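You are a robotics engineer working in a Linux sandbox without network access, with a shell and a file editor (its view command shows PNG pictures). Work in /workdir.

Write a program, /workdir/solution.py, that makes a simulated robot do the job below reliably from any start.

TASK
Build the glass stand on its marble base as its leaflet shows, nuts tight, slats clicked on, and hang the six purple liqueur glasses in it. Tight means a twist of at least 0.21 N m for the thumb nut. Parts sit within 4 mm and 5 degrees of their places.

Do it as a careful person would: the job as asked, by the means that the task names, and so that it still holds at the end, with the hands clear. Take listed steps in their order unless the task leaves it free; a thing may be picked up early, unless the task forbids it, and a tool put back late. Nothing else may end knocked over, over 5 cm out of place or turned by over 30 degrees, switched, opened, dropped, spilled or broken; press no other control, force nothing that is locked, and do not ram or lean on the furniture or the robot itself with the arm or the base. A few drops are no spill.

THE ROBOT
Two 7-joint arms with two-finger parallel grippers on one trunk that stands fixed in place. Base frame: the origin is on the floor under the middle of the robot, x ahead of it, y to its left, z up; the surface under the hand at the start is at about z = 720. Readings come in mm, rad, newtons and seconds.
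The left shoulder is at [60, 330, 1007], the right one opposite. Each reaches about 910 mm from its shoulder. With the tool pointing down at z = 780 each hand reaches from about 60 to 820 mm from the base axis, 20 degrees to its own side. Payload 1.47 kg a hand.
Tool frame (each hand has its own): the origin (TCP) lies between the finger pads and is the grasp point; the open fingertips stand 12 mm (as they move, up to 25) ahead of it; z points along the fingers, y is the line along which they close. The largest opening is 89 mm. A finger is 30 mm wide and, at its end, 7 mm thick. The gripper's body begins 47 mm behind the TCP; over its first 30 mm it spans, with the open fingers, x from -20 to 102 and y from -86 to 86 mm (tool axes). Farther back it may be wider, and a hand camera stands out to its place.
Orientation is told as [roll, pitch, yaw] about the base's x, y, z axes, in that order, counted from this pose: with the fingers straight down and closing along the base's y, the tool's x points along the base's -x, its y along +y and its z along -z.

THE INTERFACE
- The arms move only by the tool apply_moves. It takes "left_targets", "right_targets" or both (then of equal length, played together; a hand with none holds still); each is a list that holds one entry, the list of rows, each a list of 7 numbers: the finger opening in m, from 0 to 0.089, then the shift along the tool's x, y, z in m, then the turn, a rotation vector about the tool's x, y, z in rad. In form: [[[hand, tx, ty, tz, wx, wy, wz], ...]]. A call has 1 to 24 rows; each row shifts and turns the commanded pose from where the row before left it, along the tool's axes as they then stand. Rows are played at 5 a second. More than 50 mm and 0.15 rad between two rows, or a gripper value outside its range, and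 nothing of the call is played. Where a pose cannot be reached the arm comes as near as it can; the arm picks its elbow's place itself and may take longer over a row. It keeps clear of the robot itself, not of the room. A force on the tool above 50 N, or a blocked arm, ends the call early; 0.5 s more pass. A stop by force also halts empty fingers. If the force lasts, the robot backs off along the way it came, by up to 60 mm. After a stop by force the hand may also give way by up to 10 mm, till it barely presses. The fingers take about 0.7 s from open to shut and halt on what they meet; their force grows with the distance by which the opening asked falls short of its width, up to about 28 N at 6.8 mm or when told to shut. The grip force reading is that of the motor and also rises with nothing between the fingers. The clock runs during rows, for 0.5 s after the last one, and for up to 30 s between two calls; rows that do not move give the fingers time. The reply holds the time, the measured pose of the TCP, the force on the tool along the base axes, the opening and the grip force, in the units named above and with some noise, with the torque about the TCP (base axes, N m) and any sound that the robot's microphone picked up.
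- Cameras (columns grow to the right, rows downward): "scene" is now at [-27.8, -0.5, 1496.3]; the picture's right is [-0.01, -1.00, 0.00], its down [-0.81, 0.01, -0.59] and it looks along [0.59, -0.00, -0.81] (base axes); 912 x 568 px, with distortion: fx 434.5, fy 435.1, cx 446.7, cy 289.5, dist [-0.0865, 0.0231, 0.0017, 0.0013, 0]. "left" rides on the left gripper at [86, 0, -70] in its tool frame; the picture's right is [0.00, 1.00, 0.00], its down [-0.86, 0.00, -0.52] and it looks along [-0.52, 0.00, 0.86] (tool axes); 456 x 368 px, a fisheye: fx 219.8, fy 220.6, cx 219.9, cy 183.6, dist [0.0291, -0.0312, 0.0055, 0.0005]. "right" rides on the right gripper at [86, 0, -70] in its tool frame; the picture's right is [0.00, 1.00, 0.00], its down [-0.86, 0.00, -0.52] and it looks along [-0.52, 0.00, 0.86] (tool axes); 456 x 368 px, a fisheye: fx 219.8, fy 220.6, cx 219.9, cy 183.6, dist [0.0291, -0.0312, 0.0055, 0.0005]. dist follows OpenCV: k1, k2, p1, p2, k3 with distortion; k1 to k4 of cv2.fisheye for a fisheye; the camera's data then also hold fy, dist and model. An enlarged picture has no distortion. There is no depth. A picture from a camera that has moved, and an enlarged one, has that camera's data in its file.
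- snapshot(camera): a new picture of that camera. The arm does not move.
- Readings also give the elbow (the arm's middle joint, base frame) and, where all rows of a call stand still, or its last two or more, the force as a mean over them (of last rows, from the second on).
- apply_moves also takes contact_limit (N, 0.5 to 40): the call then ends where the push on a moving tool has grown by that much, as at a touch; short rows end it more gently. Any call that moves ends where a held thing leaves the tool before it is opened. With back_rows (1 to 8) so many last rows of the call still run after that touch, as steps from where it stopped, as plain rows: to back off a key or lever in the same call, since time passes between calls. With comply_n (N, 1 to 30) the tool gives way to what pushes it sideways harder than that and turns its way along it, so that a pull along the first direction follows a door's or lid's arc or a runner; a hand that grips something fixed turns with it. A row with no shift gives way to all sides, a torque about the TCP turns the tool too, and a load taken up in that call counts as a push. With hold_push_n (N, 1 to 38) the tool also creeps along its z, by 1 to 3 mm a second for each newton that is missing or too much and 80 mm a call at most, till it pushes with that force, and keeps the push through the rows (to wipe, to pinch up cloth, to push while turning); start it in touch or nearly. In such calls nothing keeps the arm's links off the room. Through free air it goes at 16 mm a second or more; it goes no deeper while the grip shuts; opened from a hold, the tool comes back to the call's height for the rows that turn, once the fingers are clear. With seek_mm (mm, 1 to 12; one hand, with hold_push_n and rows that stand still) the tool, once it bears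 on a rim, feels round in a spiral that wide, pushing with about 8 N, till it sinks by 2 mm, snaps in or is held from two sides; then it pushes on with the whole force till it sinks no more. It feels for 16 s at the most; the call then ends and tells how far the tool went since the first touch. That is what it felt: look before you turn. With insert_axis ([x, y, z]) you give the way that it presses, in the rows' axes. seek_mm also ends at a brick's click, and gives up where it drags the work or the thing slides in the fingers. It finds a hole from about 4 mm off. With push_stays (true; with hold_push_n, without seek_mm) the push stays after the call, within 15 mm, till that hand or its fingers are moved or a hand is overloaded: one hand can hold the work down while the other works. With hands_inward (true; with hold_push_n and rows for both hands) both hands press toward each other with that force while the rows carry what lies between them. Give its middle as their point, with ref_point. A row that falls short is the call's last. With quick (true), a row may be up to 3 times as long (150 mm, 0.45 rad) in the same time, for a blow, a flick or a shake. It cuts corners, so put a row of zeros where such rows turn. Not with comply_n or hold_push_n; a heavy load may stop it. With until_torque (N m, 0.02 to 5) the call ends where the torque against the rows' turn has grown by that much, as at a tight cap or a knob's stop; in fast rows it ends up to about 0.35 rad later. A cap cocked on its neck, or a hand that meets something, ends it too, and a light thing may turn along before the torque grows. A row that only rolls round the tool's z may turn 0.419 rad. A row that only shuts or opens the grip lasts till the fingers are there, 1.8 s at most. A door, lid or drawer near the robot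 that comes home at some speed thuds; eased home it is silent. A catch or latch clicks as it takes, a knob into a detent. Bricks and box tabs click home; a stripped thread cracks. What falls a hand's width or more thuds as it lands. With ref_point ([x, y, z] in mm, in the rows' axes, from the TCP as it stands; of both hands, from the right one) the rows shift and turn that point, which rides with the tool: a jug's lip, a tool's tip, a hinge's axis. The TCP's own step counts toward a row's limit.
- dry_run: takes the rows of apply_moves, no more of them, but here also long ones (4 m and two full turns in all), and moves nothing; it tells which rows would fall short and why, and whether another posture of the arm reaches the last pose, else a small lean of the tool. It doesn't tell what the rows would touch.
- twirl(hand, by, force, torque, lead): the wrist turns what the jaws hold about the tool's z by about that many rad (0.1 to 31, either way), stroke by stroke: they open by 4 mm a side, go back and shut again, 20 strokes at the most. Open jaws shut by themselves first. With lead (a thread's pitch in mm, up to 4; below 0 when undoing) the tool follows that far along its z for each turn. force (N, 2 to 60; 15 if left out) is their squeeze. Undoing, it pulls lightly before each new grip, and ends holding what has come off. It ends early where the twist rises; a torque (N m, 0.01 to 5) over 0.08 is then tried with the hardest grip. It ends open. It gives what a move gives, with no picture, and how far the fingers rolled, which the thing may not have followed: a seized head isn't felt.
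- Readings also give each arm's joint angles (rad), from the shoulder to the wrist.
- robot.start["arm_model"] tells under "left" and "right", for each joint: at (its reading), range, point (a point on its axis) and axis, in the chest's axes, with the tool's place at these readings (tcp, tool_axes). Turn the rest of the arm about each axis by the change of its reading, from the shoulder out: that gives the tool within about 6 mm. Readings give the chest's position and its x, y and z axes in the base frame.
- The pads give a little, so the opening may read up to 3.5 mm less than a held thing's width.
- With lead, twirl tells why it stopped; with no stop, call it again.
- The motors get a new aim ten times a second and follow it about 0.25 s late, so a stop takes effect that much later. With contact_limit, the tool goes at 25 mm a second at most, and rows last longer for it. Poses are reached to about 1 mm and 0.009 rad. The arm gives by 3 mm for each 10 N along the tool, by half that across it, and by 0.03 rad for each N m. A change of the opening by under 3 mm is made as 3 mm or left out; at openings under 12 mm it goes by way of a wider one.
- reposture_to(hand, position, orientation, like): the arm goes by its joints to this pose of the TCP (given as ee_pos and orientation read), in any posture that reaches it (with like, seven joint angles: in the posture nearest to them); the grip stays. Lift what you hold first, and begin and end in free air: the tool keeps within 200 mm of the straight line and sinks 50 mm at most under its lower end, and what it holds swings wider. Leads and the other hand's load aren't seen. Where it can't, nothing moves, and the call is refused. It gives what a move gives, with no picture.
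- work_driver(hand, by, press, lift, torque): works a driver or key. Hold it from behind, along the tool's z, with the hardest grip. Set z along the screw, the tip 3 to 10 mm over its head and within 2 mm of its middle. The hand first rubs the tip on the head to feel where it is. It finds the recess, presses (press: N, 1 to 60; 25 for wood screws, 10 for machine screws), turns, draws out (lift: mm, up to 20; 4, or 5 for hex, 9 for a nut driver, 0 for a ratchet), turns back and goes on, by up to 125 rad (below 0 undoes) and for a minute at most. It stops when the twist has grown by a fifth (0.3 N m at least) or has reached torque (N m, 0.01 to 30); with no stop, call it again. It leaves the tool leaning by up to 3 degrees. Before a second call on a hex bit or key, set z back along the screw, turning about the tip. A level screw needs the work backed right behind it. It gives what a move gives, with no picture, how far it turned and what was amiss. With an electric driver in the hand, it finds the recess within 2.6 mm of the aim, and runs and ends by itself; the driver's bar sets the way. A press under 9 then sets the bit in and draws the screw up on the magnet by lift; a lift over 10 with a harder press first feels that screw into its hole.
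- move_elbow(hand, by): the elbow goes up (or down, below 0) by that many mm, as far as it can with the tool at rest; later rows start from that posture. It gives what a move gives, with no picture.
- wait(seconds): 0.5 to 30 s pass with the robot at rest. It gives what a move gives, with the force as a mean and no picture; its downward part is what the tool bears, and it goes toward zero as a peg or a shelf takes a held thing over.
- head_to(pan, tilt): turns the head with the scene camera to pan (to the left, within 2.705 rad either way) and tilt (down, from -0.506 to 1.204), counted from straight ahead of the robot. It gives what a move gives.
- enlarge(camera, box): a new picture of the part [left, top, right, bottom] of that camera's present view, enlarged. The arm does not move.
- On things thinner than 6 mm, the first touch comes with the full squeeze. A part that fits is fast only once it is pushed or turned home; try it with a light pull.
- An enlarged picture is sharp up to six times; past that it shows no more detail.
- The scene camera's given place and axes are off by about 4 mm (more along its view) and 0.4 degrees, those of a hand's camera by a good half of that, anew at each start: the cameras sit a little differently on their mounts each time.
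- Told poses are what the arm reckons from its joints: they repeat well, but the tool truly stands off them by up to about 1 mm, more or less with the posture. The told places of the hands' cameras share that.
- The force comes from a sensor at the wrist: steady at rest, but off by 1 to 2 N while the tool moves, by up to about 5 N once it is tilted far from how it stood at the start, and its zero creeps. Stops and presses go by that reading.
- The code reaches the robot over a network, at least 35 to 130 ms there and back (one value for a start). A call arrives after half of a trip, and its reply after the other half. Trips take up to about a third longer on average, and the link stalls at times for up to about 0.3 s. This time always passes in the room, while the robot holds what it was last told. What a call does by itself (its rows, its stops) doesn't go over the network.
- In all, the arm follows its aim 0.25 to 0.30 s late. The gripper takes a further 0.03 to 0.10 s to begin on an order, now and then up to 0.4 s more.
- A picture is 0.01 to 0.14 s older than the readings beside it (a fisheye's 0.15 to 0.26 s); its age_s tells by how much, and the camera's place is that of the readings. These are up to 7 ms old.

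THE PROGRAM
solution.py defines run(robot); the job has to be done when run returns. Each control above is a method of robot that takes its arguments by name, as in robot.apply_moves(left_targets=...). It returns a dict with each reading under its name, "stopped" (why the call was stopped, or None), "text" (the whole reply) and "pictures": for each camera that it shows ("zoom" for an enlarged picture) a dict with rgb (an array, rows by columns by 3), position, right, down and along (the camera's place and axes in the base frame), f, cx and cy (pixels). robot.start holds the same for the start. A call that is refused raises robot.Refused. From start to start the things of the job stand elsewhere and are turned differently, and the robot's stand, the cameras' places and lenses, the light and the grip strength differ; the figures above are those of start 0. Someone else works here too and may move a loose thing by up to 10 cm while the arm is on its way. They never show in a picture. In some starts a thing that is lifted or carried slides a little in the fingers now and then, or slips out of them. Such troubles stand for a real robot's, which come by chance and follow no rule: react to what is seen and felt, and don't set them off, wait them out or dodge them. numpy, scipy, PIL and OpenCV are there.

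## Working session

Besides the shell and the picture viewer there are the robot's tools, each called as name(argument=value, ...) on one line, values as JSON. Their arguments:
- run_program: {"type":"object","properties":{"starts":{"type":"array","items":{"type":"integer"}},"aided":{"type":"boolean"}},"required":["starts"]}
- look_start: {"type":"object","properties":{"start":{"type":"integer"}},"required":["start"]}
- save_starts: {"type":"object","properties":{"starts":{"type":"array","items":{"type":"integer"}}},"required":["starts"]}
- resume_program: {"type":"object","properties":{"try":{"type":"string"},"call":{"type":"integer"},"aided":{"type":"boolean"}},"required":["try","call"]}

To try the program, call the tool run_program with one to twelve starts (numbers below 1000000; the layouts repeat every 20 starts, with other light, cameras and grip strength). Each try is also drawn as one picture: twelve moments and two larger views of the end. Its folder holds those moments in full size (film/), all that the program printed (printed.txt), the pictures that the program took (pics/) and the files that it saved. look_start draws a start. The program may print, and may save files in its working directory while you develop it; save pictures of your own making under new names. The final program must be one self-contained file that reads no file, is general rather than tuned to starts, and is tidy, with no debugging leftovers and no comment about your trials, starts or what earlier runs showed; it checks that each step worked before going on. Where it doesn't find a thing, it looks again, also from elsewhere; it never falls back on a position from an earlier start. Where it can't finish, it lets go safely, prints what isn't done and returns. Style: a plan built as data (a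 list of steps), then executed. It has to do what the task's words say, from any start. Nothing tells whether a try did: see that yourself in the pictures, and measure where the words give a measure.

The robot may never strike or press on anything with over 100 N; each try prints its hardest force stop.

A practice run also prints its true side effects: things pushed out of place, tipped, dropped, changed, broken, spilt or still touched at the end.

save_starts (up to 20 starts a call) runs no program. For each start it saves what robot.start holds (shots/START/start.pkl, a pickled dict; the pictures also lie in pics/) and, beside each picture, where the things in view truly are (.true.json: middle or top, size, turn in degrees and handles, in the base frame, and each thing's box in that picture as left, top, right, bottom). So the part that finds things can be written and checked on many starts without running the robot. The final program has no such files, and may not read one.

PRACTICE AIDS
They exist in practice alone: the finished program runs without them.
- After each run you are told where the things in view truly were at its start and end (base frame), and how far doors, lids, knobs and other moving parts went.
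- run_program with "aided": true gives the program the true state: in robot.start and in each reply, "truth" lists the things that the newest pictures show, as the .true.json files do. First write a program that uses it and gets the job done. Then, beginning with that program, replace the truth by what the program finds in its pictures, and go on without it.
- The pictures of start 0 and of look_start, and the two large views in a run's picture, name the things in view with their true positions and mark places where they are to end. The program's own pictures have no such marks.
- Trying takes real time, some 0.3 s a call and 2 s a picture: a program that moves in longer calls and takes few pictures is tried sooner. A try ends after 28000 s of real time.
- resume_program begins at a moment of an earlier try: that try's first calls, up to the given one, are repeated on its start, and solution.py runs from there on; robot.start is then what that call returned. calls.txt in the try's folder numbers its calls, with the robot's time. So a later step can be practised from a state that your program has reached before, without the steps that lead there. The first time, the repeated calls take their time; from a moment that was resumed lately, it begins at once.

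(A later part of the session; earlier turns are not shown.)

```bash
cd /workdir; cat src/d_bench.py
```

```text
# ------------------------------------------------------------------------------------------ the bench

FOUNDATION = Part(BASE, frame())
CELL = 5.0
GRID = np.stack(np.meshgrid(np.arange(150, 1000, CELL), np.arange(-700, 700, CELL), TABLE, indexing="ij"), -1)[:, :, 0]
PLAY = 9.0             # the fingers open by this much more than a part is wide
LEAST_ROOM = 3.0       # between the hand and anything that it is not to touch
LEAFLET_SLOPE = 0.5    # the leaflets behind the work lean back by at least this much for each mm of height


def cells(points):
    index = np.round((np.asarray(points)[..., :2] - GRID[0, 0, :2]) / CELL).astype(int)
    return tuple(np.moveaxis(np.clip(index, 0, np.array(GRID.shape[:2]) - 1), -1, 0))


def footprint(points):
    """The cells of the table that lie under the points' convex hull."""
    hull = cv2.convexHull(np.transpose(cells(points))[:, ::-1].astype(np.int32))
    return cv2.fillConvexPoly(np.zeros(GRID.shape[:2], np.uint8), hull, 1) > 0


def distance_to(mask):
    return ndimage.distance_transform_edt(~mask) * CELL


def around(position, radius, low=TABLE, high=TABLE):
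    return at_heights(circle(2 * radius) + position[:2], low, high)


@dataclass(eq=False)
class Grasp:
    """One way to hold a part, with the room that it leaves and the loose part that is nearest to the hand."""
    arm: Arm
    part: Part
    tool: np.ndarray
    hold: np.ndarray       # the part's pose in the tool frame
    width: float
    play: float
    room: float
    nearest: Part

    @property
    def cost(self):
        blocked = 0 if self.room >= LEAST_ROOM else 20 if self.nearest else 60
        tight = 3 * ramp(self.room, 15, LEAST_ROOM) + 0.3 * (PLAY - self.play)
        return blocked + tight + 4 * lean(self.tool) + strain(self.arm, self.tool)


def strain(arm, tool):
    """How ill a pose suits an arm: best is near by, with the camera on the robot's side."""
    return arm.stretch(tool) / 300 + 0.25 * abs(arm.wrist(tool) - 0.8)


def building_grip(kind):
    """The tool's pose in the frame of a part that it holds for building."""
    width, tips = kind.grips[0]
    return tips @ frame(z=fingertip(width)) @ DOWN


def alike(part):
    """The poses in which the part would look just the same."""
    return [part.pose @ frame(yaw=yaw) for yaw in np.arange(0, 2 * np.pi - 0.01, part.kind.period)]


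def same(part, other):
    """Whether two finds can only be one part."""
    return (part.kind.upright is other.kind.upright
            and (apart(part.pose, other.pose) < 22 or gap(part.cloud, other.solids()) < -3))


class Bench:
    """What is known of the table: the stand as far as it is built, the loose parts and where the top is bare."""

    def __init__(self):
        self.stand = None
        self.built = [FOUNDATION]
        self.loose, self.mistaken = [], []
        self.dropped = set()   # the kinds of which a part may have fallen over
        self.bumps = []        # tool poses on the way to which the hand touched something
        self.bare, self.depth = np.zeros(GRID.shape[:2], bool), 0.0

    def standing(self, but=()):
        return [part.within(self.stand) for part in self.built if part not in but]

    def locate(self, view, guesses=(), rough=False):
        """Takes the stand's pose from the view, if it shows near one of the guesses or where it was."""
        shape, freedom = joined(self.built), (4, 4, 4 * rough, 0.005 * rough, 0.005 * rough, 0.03)
        result = climb(shape, [*guesses] + [self.stand] * (self.stand is not None), [view], freedom, 4)
        if result.quality < 0.5:
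            return False
        before = 0.0 if self.stand is None else heading(self.stand)
        self.stand = frame(*result.pose[:2, 3], TABLE, before + wrap(heading(result.pose) - before, np.pi))
        return True

    def update(self, view, middle, radius):
        """Brings the loose parts and the bare top up to date with what the view shows."""
        view, stand = view.past(self.standing()), self.standing()
        wanted = [kind for kind in KINDS if sum(part.kind is kind for part in self.built) < kind.count]
        wanted += [kind for kind in FALLEN if kind.upright in self.dropped.intersection(wanted)]
        seen = [part for part in distinct(part for kind in wanted for part in find(view, kind, middle, radius))
                if gap(part.cloud, stand[0].solids()) > (-8 if part.kind.righted else -2) and not self.known_false(part)]
        kept = [part for part in self.loose
                if part.kind in wanted and not any(same(part, new) for new in seen) and not gone(view, part)]
        self.loose = seen + kept
        under = distance_to(np.any([footprint(part.cloud) for part in stand[:1] + self.loose], axis=0)) < 15
        self.bare = ndimage.binary_closing(self.bare | under | view.bare_top(GRID, under), np.ones((3, 3)))
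        self.depth = max(self.depth, stand[0].cloud[:, 0].max() + 10)

    def known_false(self, part):
        return sum(other.kind is part.kind and apart(other.pose, part.pose) < 15 for other in self.mistaken) > 1

    def room_meter(self, but=(), wary=True):
        """A function that tells how far the hand keeps from all else, and which loose part is nearest.

        The leaflets are known only by where the bare top ends; if wary, they are taken to be wider than that.
        """
        parts = [(part, part.cloud, part.solids()) for part in self.standing() + self.loose if part not in but]
        backs = ndimage.grey_closing(np.where(self.bare, GRID[..., 0], self.depth).max(0), 15) + CELL
        backs = ndimage.minimum_filter(backs, 13) if wary else backs + 10

        def room(tool, opening):
            if any(distance(tool, bump) < 15 and angle_between(tool, bump) < 0.3 for bump in self.bumps):
                return 0.0, None
            boxes, corners = hand_boxes(opening), carry(tool, hand_corners(opening))
            may_skim = hand_corners(opening)[:, 2] > 0
            heights = corners[:, 2] - TABLE
            gaps = [((backs[cells(corners)[1]] + LEAFLET_SLOPE * heights - corners[:, 0]).min(), None),
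                    ((heights * np.where(may_skim, 8, 1)).min(), None)]
            for part, cloud, solids in parts:
                if apart(part.pose, tool) < part.kind.radius + 160:
                    local = carry(inverse(tool), cloud)[:, None]
                    outside = np.maximum(np.maximum(boxes[:, 0] - local, local - boxes[:, 1]), 0)
                    least = min(np.sqrt((outside ** 2).sum(2).min()), gap(corners, solids))
                    gaps.append((least, part if part in self.loose else None))
            fixed = min(least for least, part in gaps if part is None)
            return (fixed, None) if fixed < LEAST_ROOM else min(gaps, key=lambda entry: entry[0])

        return room

    def grasps(self, part, arms, to_build, wary=True):
        """The ways in which these arms can take the part, best first: to build with it, or just to move it."""
        room, found = self.room_meter([part], wary), []
        grips, pitches = (part.kind.grips, [0]) if to_build else ([*part.kind.grips, *part.kind.spare_grips], np.linspace(-0.6, 0.6, 9))
        for (width, tips), pitch, pose in product(grips, pitches, alike(part)):
            tip = pose @ tips @ frame(z=15 * abs(np.sin(pitch))) @ DOWN @ pitched(pitch)
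            tool = tip @ frame(z=-fingertip(width))
            able = [arm for arm in arms if arm.reaches(tool) and arm.reaches(shifted(tool, z=30))]
            for play in (PLAY, PLAY - 4) if able else ():
                space = room(tool, width + play)
                found += [Grasp(arm, part, tool, inverse(tool) @ pose, width, play, *space) for arm in able]
                if space[0] > 2 * LEAST_ROOM:
                    break
        if wary and not to_build and not any(grasp.room >= LEAST_ROOM or grasp.nearest for grasp in found):
            return self.grasps(part, arms, to_build, False)
        return sorted(found, key=lambda grasp: grasp.cost)

    def free_places(self, kind, near, keep_off):
        """Poses at which a part could be put down, out of the way of the work; roomy and near ones first."""
        lanes = carry(self.stand, at_heights(rectangle(190, 250), 0))
        taken = ~self.bare | keep_off | footprint(self.standing()[0].cloud) | footprint(lanes)
        for part in self.loose:
            taken |= footprint(part.cloud)
        space = distance_to(taken)
        spots = GRID[::2, ::2][space[::2, ::2] > 15]
        spots = spots[np.argsort(np.linalg.norm(spots[:, :2] - near[:2], axis=1))]
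        yaws = np.arange(0, kind.period, np.pi / 6) if kind.period > 2 else [0]
        for margin, position, yaw in product((30, 18, 8), spots, yaws):
            pose = frame(*position, yaw)
            if space[cells(position)] > margin + 10 and space[cells(carry(pose, kind.shape.cloud))].min() > margin:
                yield Part(kind, pose)
```

```bash
cd /workdir; sed -n 1,330p src/e_job.py
```

```text
# -------------------------------------------------------------------------------------------- the job

CRUISE = 905.0         # the hand and its load travel above this height
ATTEMPTS = 5
TWIST_AIM, TWIST_LEAST = 0.32, 0.26      # N m on a nut; the lesser will do where the fingers slip round it
FIRM_HOLD = (0.5, 0.5, 0.5, 0.005, 0.005, 0.005)
SLIDING_HOLD = (0.6, 0.3, 3.0, 0.005, 0.05, 0.005)


@dataclass(eq=False)
class Step:
    """One step of the plan. Offsets are from the part's place, in the stand's axes."""
    name: str
    action: object
    part: Part = None        # in its place in the stand's frame
    guides: tuple = ()       # the built parts by which that place is measured; a second group refines it
    hover: tuple = ()        # the offset at which the part waits while the place is measured
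    way: tuple = ()          # the offsets by which it then goes in, before it is lowered
    touch: float = 0.0       # how far above its place it comes to bear
    pushes: tuple = ()       # the forces, in N, with which it is pressed home, in turn till it clicks
    glances: tuple = ()      # further places to measure from, as offsets of the hand along its own axes
    play: float = PLAY       # how far the fingers open to let go


class Job:
    """Carries out the steps with one arm at a time, while the other one rests."""

    def __init__(self, robot):
        self.robot, self.bench = robot, Bench()
        self.arms = [Arm(robot, "left"), Arm(robot, "right")]
        self.arm, self.scene = self.arms[0], Camera(robot, "scene")
        self.held, self.held_width = None, 0.0
        self.chances = 0       # how often the held part may yet be tried in its place

    def perform(self, step):
        for attempt in range(ATTEMPTS):
            try:
                if attempt:
                    self.survey()
                return step.action(self, step)
            except (Trouble, self.robot.Refused) as trouble:
                print(f"Trying to {step.name}: {trouble}.")
        raise Trouble(f"could not {step.name}")

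    # Moving

    def load(self, tool=None):
        """What is in the fingers, with the tool at this pose or where it is."""
        return [self.held.within(self.arm.pose if tool is None else tool)] if self.held else []

    def check_grip(self):
        if self.held and abs(self.arm.width - self.held_width) > 4:
            kind, self.held = self.held.kind, None
            self.bench.dropped.add(kind.upright)
            self.arm.grip(self.held_width + PLAY)
            raise Trouble(f"the {kind.name} slipped out of the fingers")

    def move(self, goal, step=45.0, **options):
        """True if the hand got there, False if it was stopped."""
        arrived = self.arm.go(goal, step, **options)
        self.check_grip()
        return arrived

    def feel_to(self, goal, limit=5.0):
        """Goes slowly where nothing should be in the way."""
        if not self.move(goal, 15, contact_limit=limit):
            self.bench.bumps.append(goal)
            raise Trouble("something is in the way")

    def aloft(self, tool, floor=CRUISE):
        """The pose, raised till the hand and its load are above the floor, and leaning as the reach demands."""
        for _ in range(4):
            clouds = [carry(tool, hand_corners(36))] + [part.cloud for part in self.load(tool)]
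            lowest = min(points[:, 2].min() for points in clouds)
            tool = self.arm.leaned(shifted(tool, z=max(0.0, floor - lowest)))
        return tool

    def rise(self):
        goal = self.aloft(self.arm.pose)
        if goal[2, 3] > self.arm.pose[2, 3] + 4 and not self.move(goal, 20):
            raise Trouble("the hand caught on something as it rose")

    def fly(self, goal):
        """Takes the hand up and over the goal."""
        self.rise()
        goal = self.aloft(goal)
        self.move(goal)
        if abs(self.arm.joints[2]) > 1.2:
            self.unwind(goal)
        for _ in range(2):
            if distance(self.arm.pose, goal) > 5:
                self.move(goal)
        if distance(self.arm.pose, goal) > 15:
            raise Trouble("the arm did not get there")

    def unwind(self, goal):
        """Winds a turned shoulder back; that takes least room where the upper arm stands about upright."""
        way = goal[:2, 3] - self.arm.shoulder[:2]
        length = np.linalg.norm(way)
        self.move(self.aloft(shifted(goal, *way * (np.clip(length, 400, 520) / length - 1)), CRUISE + 90))
        try:
            self.arm.unwind()
        except self.robot.Refused:
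            print("The arm keeps its posture.")

    def park(self):
        if apart(self.arm.pose, self.arm.rest) > 20:
            self.fly(self.arm.rest)

    def use(self, arm):
        if arm is not self.arm:
            self.park()
            self.arm = arm

    # Looking

    def scene_view(self, xs, ys):
        return self.scene.enlarge(camera_pose(self.scene.lens), at_heights(lattice(xs, ys), TABLE, TABLE + 110))

    def survey(self):
        """Finds the stand and the loose parts anew with the scene camera, then the stand from close by."""
        self.park()
        bench, whole = self.bench, self.scene_view((250, 850), (-380, 480))
        seen = bench.locate(whole, spot(whole, BASE, (520, 50), 280)[:3], True)
        rough = frame(500, 30, TABLE) if bench.stand is None else bench.stand
        views = [whole] + [self.scene_view(rough[0, 3] + np.array((-260, 300)), rough[1, 3] + np.array(ys))
                           for ys in ((-440, 0), (0, 400))]
        above = carry(rough, (-POST_X / 2, 0, 220 if seen else 330))
        self.fly(tool_at(above, self.arm.azimuth(above) + 0.7 * self.arm.side))
        view = self.arm.look(around(rough[:3, 3], 190 if seen else 320)).past(self.load())
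        if not bench.locate(view, spot(view, BASE, rough[:3, 3], 60 if seen else 200)[:3], True):
            raise Trouble("the marble base is not to be seen")
        if seen:
            self.scene.correction = inverse(whole.told) @ bench.stand @ inverse(rough) @ whole.pose
        for view in views:
            bench.update(view, bench.stand[:3, 3], 440)

    def look_round(self, position, radius=150.0):
        view = self.arm.look(around(position, radius, TABLE, TABLE + 60))
        self.bench.update(view.past(self.load()), position, radius)

    def search(self, kind):
        """Looks over the whole bench with the hand cameras till a loose part of this kind turns up."""
        x, y = self.bench.stand[:2, 3]
        self.bench.dropped.add(kind)
        for side, ahead in product((190, -230, 0, 340, -380), (-140, 120)):
            position = np.array([max(x + ahead, 280), y + side, TABLE + 220])
            self.use(self.arms[int(position[1] < 0)])
            self.arm.grip(89)
            self.fly(tool_at(position, self.arm.azimuth(position) + 0.7 * self.arm.side))
            self.look_round(position, 190)
            if any(part.kind.upright is kind for part in self.bench.loose):
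                return
        self.bench.mistaken.clear()
        raise Trouble(f"no loose {kind.name} is to be seen")

    def check_hold(self, view):
        """Measures how the part sits in the fingers, also after it has slid."""
        (part,), tool, view = self.load(), self.arm.pose, view.past(self.bench.standing())
        shape, axes, pads = part.kind.shape, tool[:3, :3], carry(inverse(self.held.pose), (0, 0, 15))
        sliding = np.add(SLIDING_HOLD, (0, 0, 0, 0.035 * (part.kind is GLASS), 0, 0))

        def slides(pose, steps=np.r_[np.diag(sliding)[2:5], -np.diag(sliding)[2:5]]):
            return [nudged(pose, np.r_[axes @ step[:3], axes @ step[3:]], pads) for step in steps]

        best = firm = fit(shape, part.pose, [view], FIRM_HOLD, 2, axes, pads)
        guesses = [part.pose]
        if firm.quality < max(0.75, 0.92 * self.held.quality):
            guesses = slides(part.pose, np.array(list(product([0], [0], (0, 4, 8), [0], np.linspace(-0.2, 0.2, 9), [0]))))
        slid = climb(shape, guesses, [view], sliding, 3, axes, pads, beside=slides)
        if slid.quality > firm.quality + 0.05:
            best = slid
        if best.quality < 0.8 * part.kind.sure:
            raise Trouble(f"the {part.kind.name} does not sit in the fingers as it should")
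        self.held = Part(part.kind, inverse(tool) @ best.pose, best.quality)

    def measure(self, part):
        """Where a built part is, as seen from where the hand is."""
        placed = part.within(self.bench.stand)
        view = self.arm.look(placed.cloud).past(self.bench.standing([part]), 0)
        guesses = variants(NUT, placed.pose) if part.kind is NUT else [placed.pose]
        return best_fit(part.kind.shape, guesses, [view], (2, 2, 1.5, 0.02, 0.02, 0.1 * (part.kind is not GLASS)), 4)

    # Picking up and putting down

    def take(self, part, arms, to_build):
        """Picks the part up, or else changes what is known or what is in the way. True if it is held now."""
        grasps = self.bench.grasps(part, arms, to_build)
        if grasps:
            self.use(grasps[0].arm)
            self.fly(grasps[0].tool)
            self.look_round(part.pose[:3, 3])
            if part.kind.upright in self.bench.dropped:
                self.look_round(part.pose[:3, 3], part.kind.radius + 25)
            again = [new for new in self.bench.loose if new.kind is part.kind and same(new, part)]
            if not again:
                return False
            part = again[0]
            grasps = self.bench.grasps(part, [self.arm], to_build)
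        if grasps and grasps[0].room >= LEAST_ROOM:
            return self.grasp(grasps[0])
        if grasps and grasps[0].nearest:
            self.set_aside(grasps[0].nearest, distance_to(footprint(part.cloud)) < 110)
        elif to_build:
            self.set_aside(part, distance_to(footprint(part.cloud)) < 40, arms)
        else:
            raise Trouble(f"the {part.kind.name} lies where no hand can take it")
        return False

    def grasp(self, grasp):
        arm, part, kind, hold = self.arm, grasp.part, grasp.part.kind, grasp.hold
        back = frame(z=carry(hold, kind.shape.cloud)[:, 2].min() - fingertip(grasp.width) - 15)
        self.fly(grasp.tool @ back)
        arm.grip(grasp.width + grasp.play)
        self.feel_to(arm.leaned(grasp.tool @ back))
        view = arm.look(part.cloud).past(self.bench.standing() + [new for new in self.bench.loose if new is not part])
        seen = outline(view, kind, part.pose)
        self.bench.loose.remove(part)
        if seen.quality < 0.7 * kind.sure or apart(seen.pose, part.pose) > 8:
            self.bench.mistaken.append(part)
            self.rise()
            self.look_round(part.pose[:3, 3])
            return False
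        room = self.bench.room_meter()
        tool = min((pose @ inverse(hold) for pose in alike(Part(kind, seen.pose))),
                   key=lambda tool: angle_between(tool, grasp.tool) + ramp(room(tool, arm.opening)[0], 6, 0))
        arm.settle(arm.leaned(tool @ back), 0.8)
        self.feel_to(tool)
        arm.settle(tool, 0.6)
        arm.grip(grasp.width - PLAY)
        self.held, self.held_width = Part(kind, inverse(arm.pose) @ tool @ hold), grasp.width
        self.chances = 0
        self.check_grip()
        self.move(shifted(arm.pose, z=30), 10)
        self.check_hold(arm.look(self.load()[0].cloud))
        return True

    def release(self, play=PLAY):
        self.held = None
        self.arm.grip(self.held_width + play)

    def set_aside(self, part, keep_off, arms=()):
        """Moves a loose part to a free place; with `arms`, to one where one of these can take it for building."""
        if self.take(part, self.arms, False):
            self.put_down(keep_off, arms)

    def put_down(self, keep_off=False, arms=()):
        arm, kind = self.arm, self.held.kind
        for _ in range(3):
            part, tool = self.free_place(keep_off, arms or [arm])
            self.fly(tool)
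            self.look_round(part.pose[:3, 3])
            if all(gap(part.cloud, other.solids()) > 5 for other in self.bench.loose):
                break
        else:
            raise Trouble(f"there is no free place for the {kind.name}")
        with suppress(Trouble):
            self.check_hold(arm.look(self.load()[0].cloud))
        tool = part.pose @ inverse(self.held.pose)
        self.feel_to(shifted(tool, z=25))
        if self.move(shifted(tool, z=-12), 2, contact_limit=2.5):
            raise Trouble(f"the {kind.name} found nothing to stand on")
        self.release()
        self.bench.loose.append(part)
        self.move(arm.leaned(arm.pose @ frame(z=-45)), 10)

    def free_place(self, keep_off, arms):
        """A free place for the held part and the tool's pose there."""
        kind, room = self.held.kind, self.bench.room_meter()
        for part in self.bench.free_places(kind, self.arm.pose[:3, 3], keep_off):
            if all(arm.stretch(part.pose @ building_grip(kind)) > REACH - 40 for arm in arms):
                continue
            tools = [pose @ inverse(self.held.pose) for pose in alike(part)]
            for tool in sorted(filter(self.arm.reaches, tools), key=lambda tool: strain(self.arm, tool)):
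                if room(shifted(tool, z=6), self.held_width + PLAY)[0] > 12:
                    if not kind.righted or any(grasp.room > 8 for grasp in self.bench.grasps(part, arms, True)):
                        return Part(kind, tool @ self.held.pose), tool
        raise Trouble(f"there is no free place for the {kind.name}")

    # The steps

    def calibrate(self, step):
        for arm in self.arms:
            arm.calibrate()

    def prepare(self, step):
        for self.arm in self.arms:
            self.park()
        self.survey()

    def builders(self, step, stand):
        """The arms that reach the step's place, and the way to it, with the stand at this pose."""
        tools = [stand @ shifted(step.part.pose, *offset) @ building_grip(step.part.kind)
                 for offset in (step.hover, *step.way)]
        return [arm for arm in self.arms if max(map(arm.stretch, tools)) < REACH]

    def bring_near(self, step):
        """If the arm on a part's side cannot reach that part's place, pulls the base nearer by its socket."""
        bench = self.bench
        sides = {kind: self.arms[int(sum(part.pose[1, 3] - bench.stand[1, 3] for part in bench.loose
                                         if part.kind is kind) < 0)] for kind in KINDS}

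        def handy(stand):
            return all(sides[step.part.kind] in self.builders(step, stand) for step in PLAN if step.way)

        for _ in range(8 if len(bench.built) < 3 else 0):
            if handy(bench.stand):
                return
            slab, edge, options = bench.standing()[0].cloud, distance_to(~ndimage.binary_fill_holes(bench.bare)), []
            for length, angle in product(range(10, 170, 5), np.linspace(-0.5, 0.5, 9)):
                way = (bench.stand @ frame(yaw=angle))[:3, 0] * -1
                shift = way * (length + 10)
                if handy(shifted(bench.stand, *(way * length))) and edge[cells(slab + shift)].min() > 5:
                    swept = distance_to(footprint(np.r_[slab, slab + shift]))
                    gaps = [(swept[cells(part.cloud)].min(), part) for part in bench.loose]
                    cost = length + sum(60 * (space < 12) + 15 * ramp(space, 25, 10) for space, _ in gaps)
                    cost += (swept[~bench.bare] < 5).sum()
                    options.append((cost, shift, swept, [part for space, part in gaps if space < 12]))
            if not options:
                break
            _, shift, swept, blockers = min(options, key=lambda option: option[0])
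            if blockers:
                self.set_aside(blockers[0], swept < 60)
            else:
                self.drag(shift)
        if not all(self.builders(step, bench.stand) for step in PLAN if step.way):
            raise Trouble("the base is still too far away")

    def drag(self, shift):
```

```bash
cd /workdir; sed -n 330,620p src/e_job.py
```

```text
    def drag(self, shift):
        bench, room = self.bench, self.bench.room_meter()
        socket = Part(POST, bench.stand @ frame(-POST_X, 0, SLAB_TOP + 4 + fingertip(32)))
        options = [(arm, pose @ DOWN) for arm, pose in product(self.arms, alike(socket)) if arm.reaches(pose @ DOWN)]
        arm, tool = min(options, key=lambda option: strain(*option) - 0.5 * min(
            room(shifted(option[1], *(share * shift + [0, 0, 30])), 44)[0] for share in (0, 0.5, 1)).clip(None, 20))
        self.use(arm)
        self.fly(tool)
        arm.grip(44)
        before = bench.stand
        if not bench.locate(arm.look(around(tool[:3, 3], 150))) or apart(before, bench.stand) > 4:
            raise Trouble("the base is not where it was")
        self.feel_to(bench.stand @ inverse(before) @ tool)
        arm.grip(22)
        if abs(arm.width - 32) < 3:
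            self.move(shifted(arm.pose, *shift), 4)
        arm.grip(44)
        guess = frame(*(arm.pose[:3, 3] - tool[:3, 3]) * [1, 1, 0]) @ bench.stand
        self.rise()
        if not bench.locate(arm.look(around(guess[:3, 3], 170)), [guess]):
            raise Trouble("the base did not follow")

    def fetch(self, step):
        """Picks up a part for the step, first righting it, and clearing its way and whatever hems it in."""
        bench, kind = self.bench, step.part.kind
        for _ in range(12):
            arms = self.builders(step, bench.stand)
            if not arms:
                self.bring_near(step)
                continue
            parts = [part for part in bench.loose if part.kind.upright is kind]
            if not parts:
                self.search(kind)
                continue
            lane = [solid for offset in (step.hover, (0, 0, 0))
                    for solid in kind.shape.solids_at(bench.stand @ shifted(step.part.pose, *offset))]
            blockers = [part for part in bench.loose if gap(part.cloud, lane) < 8]

            def cost(part):
                grasps = bench.grasps(part, arms, True)
                sideways = abs(carry(inverse(bench.stand), part.pose[:3, 3])[1])
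                doubt = ramp(part.quality / part.kind.sure, 1.3, 1)
                return ((grasps[0].cost if grasps else 60) + sideways / 15 + 20 * doubt + 15 * (part.kind is not kind)
                        - 100 * (part in blockers))

            part = min(parts, key=cost)
            blockers = [other for other in blockers if other is not part]
            if blockers:
                self.set_aside(blockers[0], False)
            elif part.kind.righted:
                if self.take(part, self.arms, True):
                    self.held = part.kind.righted.within(self.held.pose)
                    self.put_down(False, arms)
            elif self.take(part, arms, True):
                self.chances = 2
                return
        raise Trouble(f"no {kind.name} could be picked up")

    def mount(self, step):
        """Fetches a part, measures its place, puts it there and makes sure that it stays."""
        bench, kind = self.bench, step.part.kind
        if self.held and not self.chances:
            self.put_down()
        if not self.held:
            self.fetch(step)
        self.chances -= 1
        arm = self.arm

        def awkward(pose):
            hand = pose @ inverse(self.held.pose)
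            askew = 20 * abs(hand[0, 1]) * (kind is GLASS)
            return askew + 50 * (not arm.reaches(bench.stand @ hand)) + strain(arm, bench.stand @ hand)

        turned = min(alike(step.part), key=awkward)

        def tool(offset=(0, 0, 0)):
            return bench.stand @ shifted(turned, *offset) @ inverse(self.held.pose)

        self.fly(tool(step.hover))
        self.check_hold(arm.look(self.load()[0].cloud))
        view = arm.look(around(tool()[:3, 3], 90, TABLE, CRUISE - 20))
        if not bench.locate(view.past(self.load())):
            raise Trouble("the stand is not where it was")
        self.feel_to(arm.leaned(tool(step.hover)), 3)
        self.aim(step, tool(step.hover))
        self.seat(step, tool)
        bench.built.append(step.part)
        self.let_go(step)
        if kind is GLASS:
            self.centre_glass(step)
        if kind is not NUT and not self.in_place(step.part):
            bench.built.remove(step.part)
            bench.dropped.add(kind)
            raise Trouble(f"the {kind.name} is not in its place")

    def let_go(self, step):
        self.release(step.play)
        self.move(self.arm.leaned(shifted(self.arm.pose, z=45)), 10)

    def centre_glass(self, step):
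        """If the glass has settled beside its place, takes it by the foot again and slides it there."""
        seen, place = self.measure(step.part), self.bench.stand @ step.part.pose
        miss = seen.pose[:2, 3] - place[:2, 3]
        if seen.quality > GLASS.sure and 2.2 < np.linalg.norm(miss) < 12:
            foot = carry(seen.pose, (0, 0, GLASS_HEIGHT + fingertip(36)))
            tool = tool_at(foot, heading(self.arm.pose))
            self.arm.settle(shifted(tool, z=8))
            self.move(shifted(tool, z=-7), 1, contact_limit=2)
            self.arm.grip(self.held_width - PLAY)
            self.move(shifted(self.arm.pose, *-miss, 2), 2, contact_limit=4)
            self.let_go(step)

    def aim(self, step, hover):
        """Measures the step's guides and the held part with the same camera, so that its errors cancel."""
        bench, arm, views = self.bench, self.arm, []
        marks, place = carry(bench.stand, joined(step.guides[0]).cloud), step.part.within(bench.stand)
        marks = marks[np.linalg.norm(marks - place.pose[:3, 3] * [1, 1, 0] - [0, 0, marks[:, 2].max()], axis=1)
                      < place.kind.radius + 35]
        for offset in step.glances:
            self.move(self.aloft(hover @ frame(*offset), self.load(hover)[0].cloud[:, 2].min()), 20)
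            views.append(arm.look(marks).past(self.load()))
        if views:
            self.move(hover, 20)
        view = arm.look(np.r_[marks, self.load()[0].cloud])
        self.check_hold(view)
        views = views or [view.past(self.load())]
        for guides, search in zip(step.guides, (5, 1.5)):
            others = [part for part in bench.standing(guides) if guides[0].kind is not STUD]
            clear = [view.past(others, 0.5) for view in views]
            turning = 0.0 if place.kind is NUT else 0.01
            result = fit(joined(guides), bench.stand, clear, (search, search, 0.4, 0, 0, turning), search)
            if result.quality > 0.4:
                bench.stand = frame(*result.pose[:2, 3], TABLE, heading(result.pose))
            elif guides is step.guides[0]:
                raise Trouble("its place is not to be made out")

    def seat(self, step, tool):
        """Takes the held part along the way and lowers it home; where it does not go, backs out again."""
        arm, way, heard = self.arm, [tool(offset) for offset in step.way], ""

        def height():
            return arm.pose[2, 3] - tool()[2, 3] - step.touch

        def stuck():
            self.check_grip()
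            if 2.5 < height() < 9:
                self.check_hold(arm.look(self.load()[0].cloud))
            return height() > 2.5 and "snap" not in heard

        arm.settle(way[0])
        arrived = all(self.move(pose, 5, contact_limit=3) for pose in way[1:])
        if arrived:
            arm.settle(way[-1])
            self.move(tool((0, 0, -3)), 3, contact_limit=4)
            heard += arm.text
            if step.pushes and stuck():
                arm.stay(8, hold_push_n=step.pushes[0], seek_mm=3)
                heard += arm.text
        if not arrived or stuck():
            for pose in way[::-1] if arrived else way[:1]:
                self.move(pose, 5)
            raise Trouble("it does not go in")
        for force in step.pushes:
            if "snap" not in heard:
                arm.stay(6, hold_push_n=force)
                heard += arm.text
        if step.part.kind is SLAT and "snap" not in heard and self.move(way[-1], 2, contact_limit=3):
            raise Trouble("it has not clicked on")

    def in_place(self, part):
        seen, place = self.measure(part), self.bench.stand @ part.pose
        top = (0, 0, part.kind.height)
        return (seen.quality > 0.8 * part.kind.sure and lean(seen.pose) < 0.07
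                and np.linalg.norm(carry(seen.pose, top) - carry(place, top)) < 3.5)

    def tighten(self, step):
        """Spins the nut down its stud, stroke by stroke, and then turns it on till the wrist feels the twist."""
        nut = self.bench.stand @ step.part.pose
        centre = nut[:3, 3] + [0, 0, 9 + fingertip(28)]
        if self.arm.stretch(tool_at(centre, 0)) > REACH:
            self.use(min(self.arms, key=lambda arm: arm.stretch(tool_at(centre, 0))))
        arm = self.arm
        if apart(arm.pose, nut) > 15:
            self.fly(tool_at(centre, arm.azimuth(centre) + arm.side))
        arm.grip(35)
        self.feel_to(tool_at(centre, heading(arm.pose)))

        def stroke_left():
            return arm.wrist(arm.pose) - 0.4 if arm.side > 0 else 5.8 - arm.wrist(arm.pose)

        def new_grip():
            arm.grip(35)
            arm.roll(stroke_left() - 5.4, 0.4)
            arm.settle(tool_at(centre, heading(arm.pose)), 0.8)
            unloaded = arm.torque[2]
            arm.grip(28 - PLAY)
            if abs(arm.width - 28.4) > 2:
                raise Trouble("the nut is not between the fingers")
            return unloaded

        most, feeling = 0.0, 0
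        try:
            unloaded = new_grip()
            for _ in range(120):
                if stroke_left() < 0.2:
                    unloaded = new_grip()
                if feeling:
                    arm.roll(0.04, 0.05, THREAD_PITCH)
                    twist = arm.torque[2] - unloaded
                    most, feeling = max(most, twist), feeling - (twist < 0.08)
                    if most > TWIST_AIM or most > max(TWIST_LEAST, twist + 0.1):
                        break
                elif not arm.roll(stroke_left(), 0.2, THREAD_PITCH, until_torque=0.12):
                    feeling = 15
        finally:
            arm.grip(35)
            self.move(arm.leaned(shifted(arm.pose, z=35)), 10)
        if most < TWIST_LEAST or not self.in_place(step.part):
            raise Trouble("the nut has not come down tight")

    def inspect(self, step):
        """Looks once more at every glass, and hangs up again any that has gone."""
        for step in PLAN:
            if step.way and step.part.kind is GLASS:
                self.fly(tool_at((self.bench.stand @ step.part.pose)[:3, 3], heading(self.arm.pose)))
                if step.part in self.bench.built and not self.in_place(step.part):
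                    self.bench.built.remove(step.part)
                if step.part not in self.bench.built:
                    self.perform(step)

    def finish(self, step=None):
        """Puts down what is still held and takes the hands clear of the work."""
        if self.held:
            self.put_down()
        self.park()


# ------------------------------------------------------------------------------------------- the plan

def make_plan():
    beam = Part(BEAM, frame(z=POST_TOP))
    posts = {end: Part(POST, frame(x, 0, SLAB_TOP)) for end, x in (("far", POST_X), ("near", -POST_X))}
    slats = [Part(SLAT, frame(x, 0, BEAM_TOP)) for x in TENON_X]
    steps = [Step("check the hand cameras", Job.calibrate), Step("find the kit", Job.prepare),
             Step("bring the base within reach", Job.bring_near)]
    for end, post in posts.items():
        steps.append(Step(f"stand the {end} post in its socket", Job.mount, post, [[FOUNDATION]],
                          hover=(0, 0, 45), way=[(0, 0, 24)], pushes=(12,)))
    steps.append(Step("lay the beam on the studs", Job.mount, beam, [list(posts.values())], hover=(0, 0, 45),
                      way=[(0, 0, 35)], pushes=(10,), glances=[(-90, 45, 0), (30, 45, 0)]))
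    for end, post in posts.items():
        nut = Part(NUT, shifted(post.pose, z=BEAM_TOP - SLAB_TOP))
        steps.append(Step(f"set the {end} nut on its stud", Job.mount, nut, [[beam], [Part(STUD, post.pose)]],
                          hover=(0, 0, 32), way=[(0, 0, 17)], touch=7.6, pushes=(4,)))
        steps.append(Step(f"tighten the {end} nut", Job.tighten, nut))
    for number, slat in enumerate(slats, 1):
        steps.append(Step(f"click on slat {number}", Job.mount, slat, [[beam]],
                          hover=(0, 0, 26), way=[(0, 0, 18)], touch=1.3, pushes=(12, 20, 29, 38)))
    for (name, side), (number, x) in product((("right", -1), ("left", 1)), enumerate(GLASS_X)):
        entry = (0, 46 * side, 12)
        steps.append(Step(f"hang glass {number + 1} on the {name}", Job.mount,
                          Part(GLASS, frame(x, GLASS_Y * side, GLASS_Z)), [slats[number:number + 2]],
                          hover=entry, way=[entry, (0, 0, 12)], touch=7.5, play=4.5))
    return steps + [Step("check the glasses", Job.inspect), Step("take the hands clear", Job.finish)]


PLAN = make_plan()


def run(robot):
    job = Job(robot)
    for index, step in enumerate(PLAN):
        try:
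            job.perform(step)
        except Trouble:
            print("Not done: " + "; ".join(step.name for step in PLAN[index:-1]) + ".")
            try:
                job.finish()
            except (Trouble, robot.Refused) as trouble:
                print(f"While stopping: {trouble}.")
            return
    print("The stand is built and the six glasses hang in it.")
```

```bash
cd /workdir; cat dev/hooks.py dev/drop2.py dev/ed.py dev/lg.sh dev/ld.py dev/t22.py; ls dev runs | head -150
```

```text
# ---- dev hooks
import time as _time, os as _os, sys as _sys, pickle as _pickle, traceback as _tb
from PIL import Image as _Image
np.set_printoptions(precision=2,suppress=True,linewidth=170)
import builtins as _b
def print(*a,**k):
    with open('log.txt','a') as f: _b.print(*a,file=f)
    if not str(a[0]).startswith((' ','STEP')): _b.print(*a,flush=True)
_N=[0]; _T0=_time.time()
def dbg(tag,view,items=()):
    im=view.rgb.copy()
    for shape,pose in items:
        if pose is None: continue
        pts=match_edges(view,shape,pose,view.pose,3)[0]
        for u in view.project(carry(pose,pts)): cv2.circle(im,tuple(np.round(u*16).astype(int)),8,(0,255,0),-1,cv2.LINE_AA,4)
    _N[0]+=1; cv2.putText(im,'%d %s'%(_N[0],tag),(4,26),0,0.45,(255,255,0),1,cv2.LINE_AA)
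    _Image.fromarray(im).save('d%03d_%s.jpg'%(_N[0],tag.split()[0]),quality=85); return _N[0]
def P(p): return 'None' if p is None else ('(%.1f %.1f %.1f|%.3f %.3f %.3f)'%(*p[:3,3],*(tilt_of(p if p[2,2]<0 else p@DOWN)[:2]),heading(p))).replace('-0.000','0').replace('0.000','0').replace(' 720.0|0 0 ','|').replace(' 0.0',' .0').replace('-0.0','-.0')
def extra(t): return ' '.join(l for l in t.split('\n') if not l.startswith(('left_','right_','time_s','chest','head','left joints','right joints','stopped in','stops so far')))
class Counted:
    def __init__(s,r,n=0): s.r=r; s.n=n; s.start=r.start; s.Refused=r.Refused; s.t=0
    def __getattr__(s,k):
        if k.startswith('__') or k=='r': raise AttributeError(k)
        f=getattr(s.r,k)
        def call(**a):
            s.n+=1
            try: r=f(**a)
            except s.Refused as e: print("      #%d REFUSED"%s.n,k,str(e)[:300],a.get("like"),a.get("position")); raise
            s.t=r.get("time_s",s.t)
            h=a.get('hand') or ('left' if 'left_targets' in a else 'right' if 'right_targets' in a else None)
            if h and (r.get('stopped') or extra(r['text']).strip() or 'hold_push_n' in a or k!='apply_moves'):
                print('      #%d %s'%(s.n,k.replace('apply_moves','')),' '.join('%s=%s'%(x[:4],y) for x,y in a.items() if 'targets' not in x and x not in('hand','like','position','orientation')),r[h+'_ee_pos'],'F',r[h+'_ft_force'],'w',r[h+'_grip_width'],'|',(r.get('stopped') or '').replace('the force on the tool changed by as much as was asked','TOUCH').split('; the commanded')[0].replace('stopped in ','')[:90],'|',extra(r['text'])[:160])
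            return r
        return call
def _ids():
    d={'kind:'+k.name:k for k in KINDS+FALLEN+(BASE,STUD)}; d['found']=FOUNDATION
    for st in PLAN:
        if st.part is not None and not any(v is st.part for v in d.values()): d['part:'+st.name]=st.part
    for n in ('Job','Arm','Camera','Bench','Part'): d['class:'+n]=globals()[n]
    return d
def save_state(job,name):
    ids={id(v):k for k,v in _ids().items()}; ids[id(job.robot)]='robot'
    for c in [job.scene]+[a.camera for a in job.arms]: c.lens={k:v for k,v in c.lens.items() if k!='rgb'}
    class K(_pickle.Pickler):
        def persistent_id(s,o): return ids.get(id(o))
    with open(name,'wb') as f: K(f).dump((job.robot.n,job))
def load_state(robot,name):
    ids=_ids(); ids['robot']=robot
    class U(_pickle.Unpickler):
        def persistent_load(s,k): return ids[k]
    robot.n,job=U(open(name,'rb')).load(); return job
_fit=fit; _last={}
def fit(shape,pose,views,*a,**k):
    r=_fit(shape,pose,views,*a,**k); r.args=(shape,views); _last['fit']=r; return r
_best=best_fit
def best_fit(*a):
    r=_best(*a); _last['fit']=r; return r
def _wrap(cls,name,after,before=None):
    f=getattr(cls,name)
    def g(self,*a,**k):
        pre=before(self,*a) if before else None
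        try: r=f(self,*a,**k)
        except Trouble as e: after(self,a,e,pre); raise
        after(self,a,r,pre); return r
    setattr(cls,name,g)
def _lastdbg(tag):
    r=_last['fit']
    if not hasattr(r,'args'): return 'no fit'
    return 'q%.2f d%s'%(r.quality,[dbg(tag+' q%.2f'%r.quality,v,[(r.args[0],r.pose)]) for v in r.args[1]])
_wrap(Bench,'locate',lambda s,a,r,pre:print('   locate',r,P(pre),'->',P(s.stand),_lastdbg('locate')),lambda s,*a:s.stand)
_wrap(Bench,'update',lambda s,a,r,pre:print('   update d%d'%dbg('update',a[0],[(p.kind.shape,p.pose) for p in s.loose]),' '.join('%s(%.0f,%.0f)%d%s'%(p.kind.name[0],*p.pose[:2,3],100*p.quality,'' if p in pre else '*') for p in sorted(s.loose,key=lambda p:p.kind.name))),lambda s,*a:list(s.loose))
_wrap(Job,'check_hold',lambda s,a,r,pre:print('   hold',r or '',P(pre),'->',P(s.held.pose),'q%.2f d%d'%(s.held.quality,dbg('hold',a[0],[(s.held.kind.shape,s.arm.pose@s.held.pose)]))),lambda s,*a:s.held.pose)
_wrap(Job,'aim',lambda s,a,r,pre:print('   aim',r or '',P(pre),'->',P(s.bench.stand),_lastdbg('aim')),lambda s,*a:s.bench.stand)
_wrap(Job,'measure',lambda s,a,r,pre:print('   measure',P(s.bench.stand@a[0].pose),'->',P(r.pose),_lastdbg('measure')))
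_wrap(Job,'grasp',lambda s,a,r,pre:print('   grasped',r,'w',s.arm.width),lambda s,g:print('   grasp',g.arm.name,g.part.kind.name,P(g.part.pose),'tool',P(g.tool),'room %.1f play %d wrist %.2f'%(g.room,g.play,g.arm.wrist(g.tool))))
_wrap(Job,'seat',lambda s,a,r,pre:print('   seated',r or '',P(s.arm.pose),'home',P(a[1]())))
_wrap(Job,'set_aside',lambda s,a,r,pre:None,lambda s,p,*a:print('   SET ASIDE',p.kind.name,P(p.pose)))
_wrap(Job,'put_down',lambda s,a,r,pre:print('   put down',r or '',P(s.arm.pose)))
_wrap(Job,'search',lambda s,a,r,pre:None,lambda s,k:print('   SEARCH',k.name))
_wrap(Job,'drag',lambda s,a,r,pre:None,lambda s,k:print('   DRAG',k))
_wrap(Arm,'calibrate',lambda s,a,r,pre:print('   cal',_lastdbg('cal'),s.camera.correction[:3,3],turn_between(np.eye(4),s.camera.correction)*1000))
_wrap(Arm,'unwind',lambda s,a,r,pre:print('   UNWIND',s.pose[:3,3].round(),pre,'->',np.array(s.joints)),lambda s:np.array(s.joints))
_wrap(Arm,'roll',lambda s,a,r,pre:a[1]<.1 and print('      twist',s.torque[2],s.force))
for _st in PLAN: _st.action=getattr(Job,_st.action.__name__)
def _before(job,step):
    i=PLAN.index(step); print('STEP %d %s  call %d t %.0f real %.0f'%(i,step.name,job.robot.n,job.robot.t,_time.time()-_T0),flush=True)
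    print('   joints',job.arm.name,np.array(job.arm.joints)); save_state(job,'ck%02d.pkl'%i)
_wrap(Job,'perform',lambda s,a,r,pre:None,_before)
_outline=outline
def outline(v,k,g):
    r=_outline(v,k,g)
    if _sys._getframe(1).f_code.co_name=='grasp': print('   close',P(g),'->',P(r.pose),'q%.2f d%d'%(r.quality,dbg('close',v,[(k.shape,r.pose)])))
    return r
_run=run
RESUME=None; UNTIL=None
def run(robot):
    robot=Counted(robot)
    if RESUME:
        job=load_state(robot,'/workdir/runs/%s/ck%02d.pkl'%RESUME)
        for step in PLAN[RESUME[1]:UNTIL]: job.perform(step)
    elif UNTIL:
        job=Job(robot)
        for step in PLAN[:UNTIL]: job.perform(step)
    else: _run(robot)
    print('END call %d t %.0f real %.0f'%(robot.n,robot.t,_time.time()-_T0))
_grasp=Job.grasp
def run(robot):
    """Drops each first-taken part of the listed kinds on purpose, then lets the job's own code recover."""
    robot=Counted(robot); job=Job(robot)
    for step in PLAN[:2]: job.perform(step)
    def drop(kind,h):
        parts=[p for p in job.bench.loose if p.kind is kind]
        if not parts: return
        p=max(parts,key=lambda p:(job.bench.grasps(p,job.arms,True) or [Grasp(*[0]*6,-9,0)])[0].room)
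        if not job.take(p,job.arms,True): print('not taken'); return
        arm=job.arm; at=job.load()[0].pose; k=int((h-30)/20)
        rows=arm.rows([shifted(arm.pose,z=20*(i+1)) for i in range(k+3)])
        for r in rows[max(0,k-1):]: r[0]=(job.held_width+3)/1000
        arm.read(robot.apply_moves(**{arm.name+'_targets':[rows]})); job.held=None; arm.opening=job.held_width+3
        job.bench.dropped.add(kind); arm.grip(40); job.rise(); job.look_round(at[:3,3]); job.look_round(at[:3,3],70)
    def right(kind):
        for i in range(7):
            try:
                if job.held: job.put_down()
                ps=[p for p in job.bench.loose if p.kind.righted and p.kind.upright is kind]
                print('STATE',' '.join('%s%s%.2f'%(p.kind.name,P(p.pose),p.quality) for p in job.bench.loose if p.kind.upright is kind and (kind is not GLASS or p.kind.righted)))
                if not ps: return
                part=max(ps,key=lambda p:p.quality)
                if job.take(part,job.arms,True):
                    job.held=part.kind.righted.within(job.held.pose); job.put_down(False,job.arms)
                    at=job.bench.loose[-1].pose; job.fly(tool_at(at[:3,3],heading(job.arm.pose))); job.look_round(at[:3,3],90); job.look_round(at[:3,3],45)
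            except (Trouble,robot.Refused) as e: print('trouble',e); job.survey()
    for kind,h in DROPS:
        print('STEP 99 drop',kind.name,'call',robot.n)
        try: drop(kind,h)
        except Trouble as e: print('trouble',e); job.survey()
        right(kind); job.bench.dropped.clear()
    job.park(); job.scene_view((250, 850), (-380, 480))
DROPS=((POST,130),(POST,130),(NUT,130),(NUT,130),(GLASS,130),(GLASS,130))
class Ed:
    def __init__(s,p): s.p='/workdir/src/'+p; s.s=open(s.p).read()
    def rep(s,a,b):
        assert s.s.count(a)==1,(s.s.count(a),a); s.s=s.s.replace(a,b); s.save(); return s
    def between(s,a,b,new):
        i=s.s.index(a); j=s.s.index(b,i+1) if b else len(s.s); s.s=s.s[:i]+new+s.s[j:]; s.save(); return s
    def save(s): open(s.p,'w').write(s.s)
A,B,C,D,E=[Ed(f) for f in ('a_geometry.py','b_vision.py','c_arm.py','d_bench.py','e_job.py')]
#!/bin/bash
# lg.sh run fromstep tostep [egrep -v pattern]
awk -v a=$2 -v b=$3 '/^STEP/{n=$2} n>=a&&n<=b' /workdir/runs/$1/log.txt | grep -v "apply_moves.*|  | stops so far" | egrep -v "${4:-^   update|grasped True}" | sed 's/stopped in //; s/the force on the tool changed.*now l[a-z ]*/TOUCH/; s/ 720.0 | 0.000 0.000//g; s/apply_moves //; s/stops so far.*//' | cut -c1-${W:-200}
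import sys,types
src=open('/workdir/dev/core.py').read()+open('/workdir/dev/hooks.py').read()
m=types.ModuleType('solution'); sys.modules['solution']=m; exec(compile(src,'sol','exec'),m.__dict__)
globals().update({k:v for k,v in m.__dict__.items() if not k.startswith("__")}); from PIL import Image
from builtins import print
class R:
    n=0; Refused=Exception
def ck(run,i): return load_state(R(),'/workdir/runs/%s/ck%02d.pkl'%(run,i))
def barepic(b):
    im=np.dstack([b.bare*160]*3).astype(np.uint8)
    for p in b.loose: im[footprint(p.cloud)]=dict(post=(255,0,0),beam=(255,128,0),nut=(255,255,0),slat=(0,255,255),glass=(255,0,255))[p.kind.name]
    im[footprint(b.standing()[0].cloud)]=255
    return cv2.resize(im[::-1,::-1].copy(),None,fx=3,fy=3,interpolation=cv2.INTER_NEAREST)
from vw import *
import time,os
fs=[]
def go(run,v,mid,rad,kinds):
    t=time.time()
    allp=[refine(v,k,g) for k in kinds for g in spot(v,k,mid,rad)]
    ps=distinct([p for p in allp if p.quality>p.kind.sure])
    print(run,'%.1fs'%(time.time()-t),' | '.join('%s %s %.2f'%(p.kind.name,P(p.pose),p.quality) for p in ps if p.kind.righted),'  rejected:',' '.join('%s%.0f'%(p.kind.name[-4:],100*p.quality) for p in allp if p.kind.righted and p not in ps and p.quality>.3))
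    im=v.rgb.copy()
    for p in ps:
        if p.kind.righted:
            for u in v.project(carry(p.pose,match_edges(v,p.kind.shape,p.pose,v.pose,3)[0])): cv2.circle(im,tuple(np.round(u*16).astype(int)),6,(0,255,0),-1,cv2.LINE_AA,4)
    f='/tmp/c%d.png'%len(fs); Image.fromarray(im).save(f); fs.append(f)
for s,d in ((71,17),(73,17),(73,21),(73,25),(74,21),(75,21),(71,40),(74,44),(75,45),(78,45),(74,25),(75,25),(76,21),(78,21),(75,17)):
    run='029_start%d'%s; f=picfile(run,d); 
    arm=[l.split()[1] for l in open('/workdir/runs/%s/log.txt'%run).read().split('update d%d '%d)[0].split('\n') if l.startswith('   grasp ')][-1]
    v,tool=viewf(run,f,arm,60); go('%d/%d'%(s,d),v,tool[:3,3],190,(POST,NUT,GLASS)+FALLEN)
os.system('python mont.py /tmp/m.png 5 '+' '.join(fs))
dev:
__pycache__
build.sh
cal18.pkl
cam.py
ck
col.py
core.py
drop.py
drop2.py
e1.py
e2.py
e3.py
e4.py
e5.py
e7.py
ed.py
ex.py
hooks.py
layouts.pkl
ld.py
lg.sh
m0.py
m1.py
m2.py
meas.py
mlog.py
mont.py
none.py
off.py
p.py
st.py
t1.py
t10.py
t11.py
t12.py
t13.py
t14.py
t15.py
t16.py
t17.py
t18.py
t19.py
t2.py
t20.py
t21.py
t22.py
t3.py
t4.py
t5.py
t6.py
t7.py
t8.py
t9.py
u6.py
vw.py
x1.pkl
x2.pkl

runs:
001_start0
003_start4
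004_start4
005_start4
006_start4
007_start4
008_start4
009_start0
009_start1
009_start2
009_start3
009_start4
009_start5
009_start6
009_start7
009_start8
009_start9
010_start10
010_start11
010_start12
010_start13
010_start14
010_start15
010_start16
010_start17
010_start18
010_start19
011_start8
012_start8
013_start8
014_start8
015_start8
016_start10
017_start28
017_start30
018_start21
018_start23
018_start24
018_start25
018_start26
018_start27
018_start28
018_start30
019_start22
019_start28
019_start29
019_start30
019_start31
019_start33
020_start29
023_start29
024_start29
025_start22
025_start28
025_start29
025_start30
025_start31
025_start33
026_start40
026_start41
026_start43
026_start44
026_start45
026_start46
026_start47
026_start50
026_start52
026_start54
026_start57
026_start59
027_start47
028_start57
028_start60
028_start61
028_start62
028_start63
028_start64
028_start65
028_start66
028_start67
028_start68
028_start69
028_start70
029_start71
029_start73
029_start74
029_start75
029_start76
029_start78
030_start72
```

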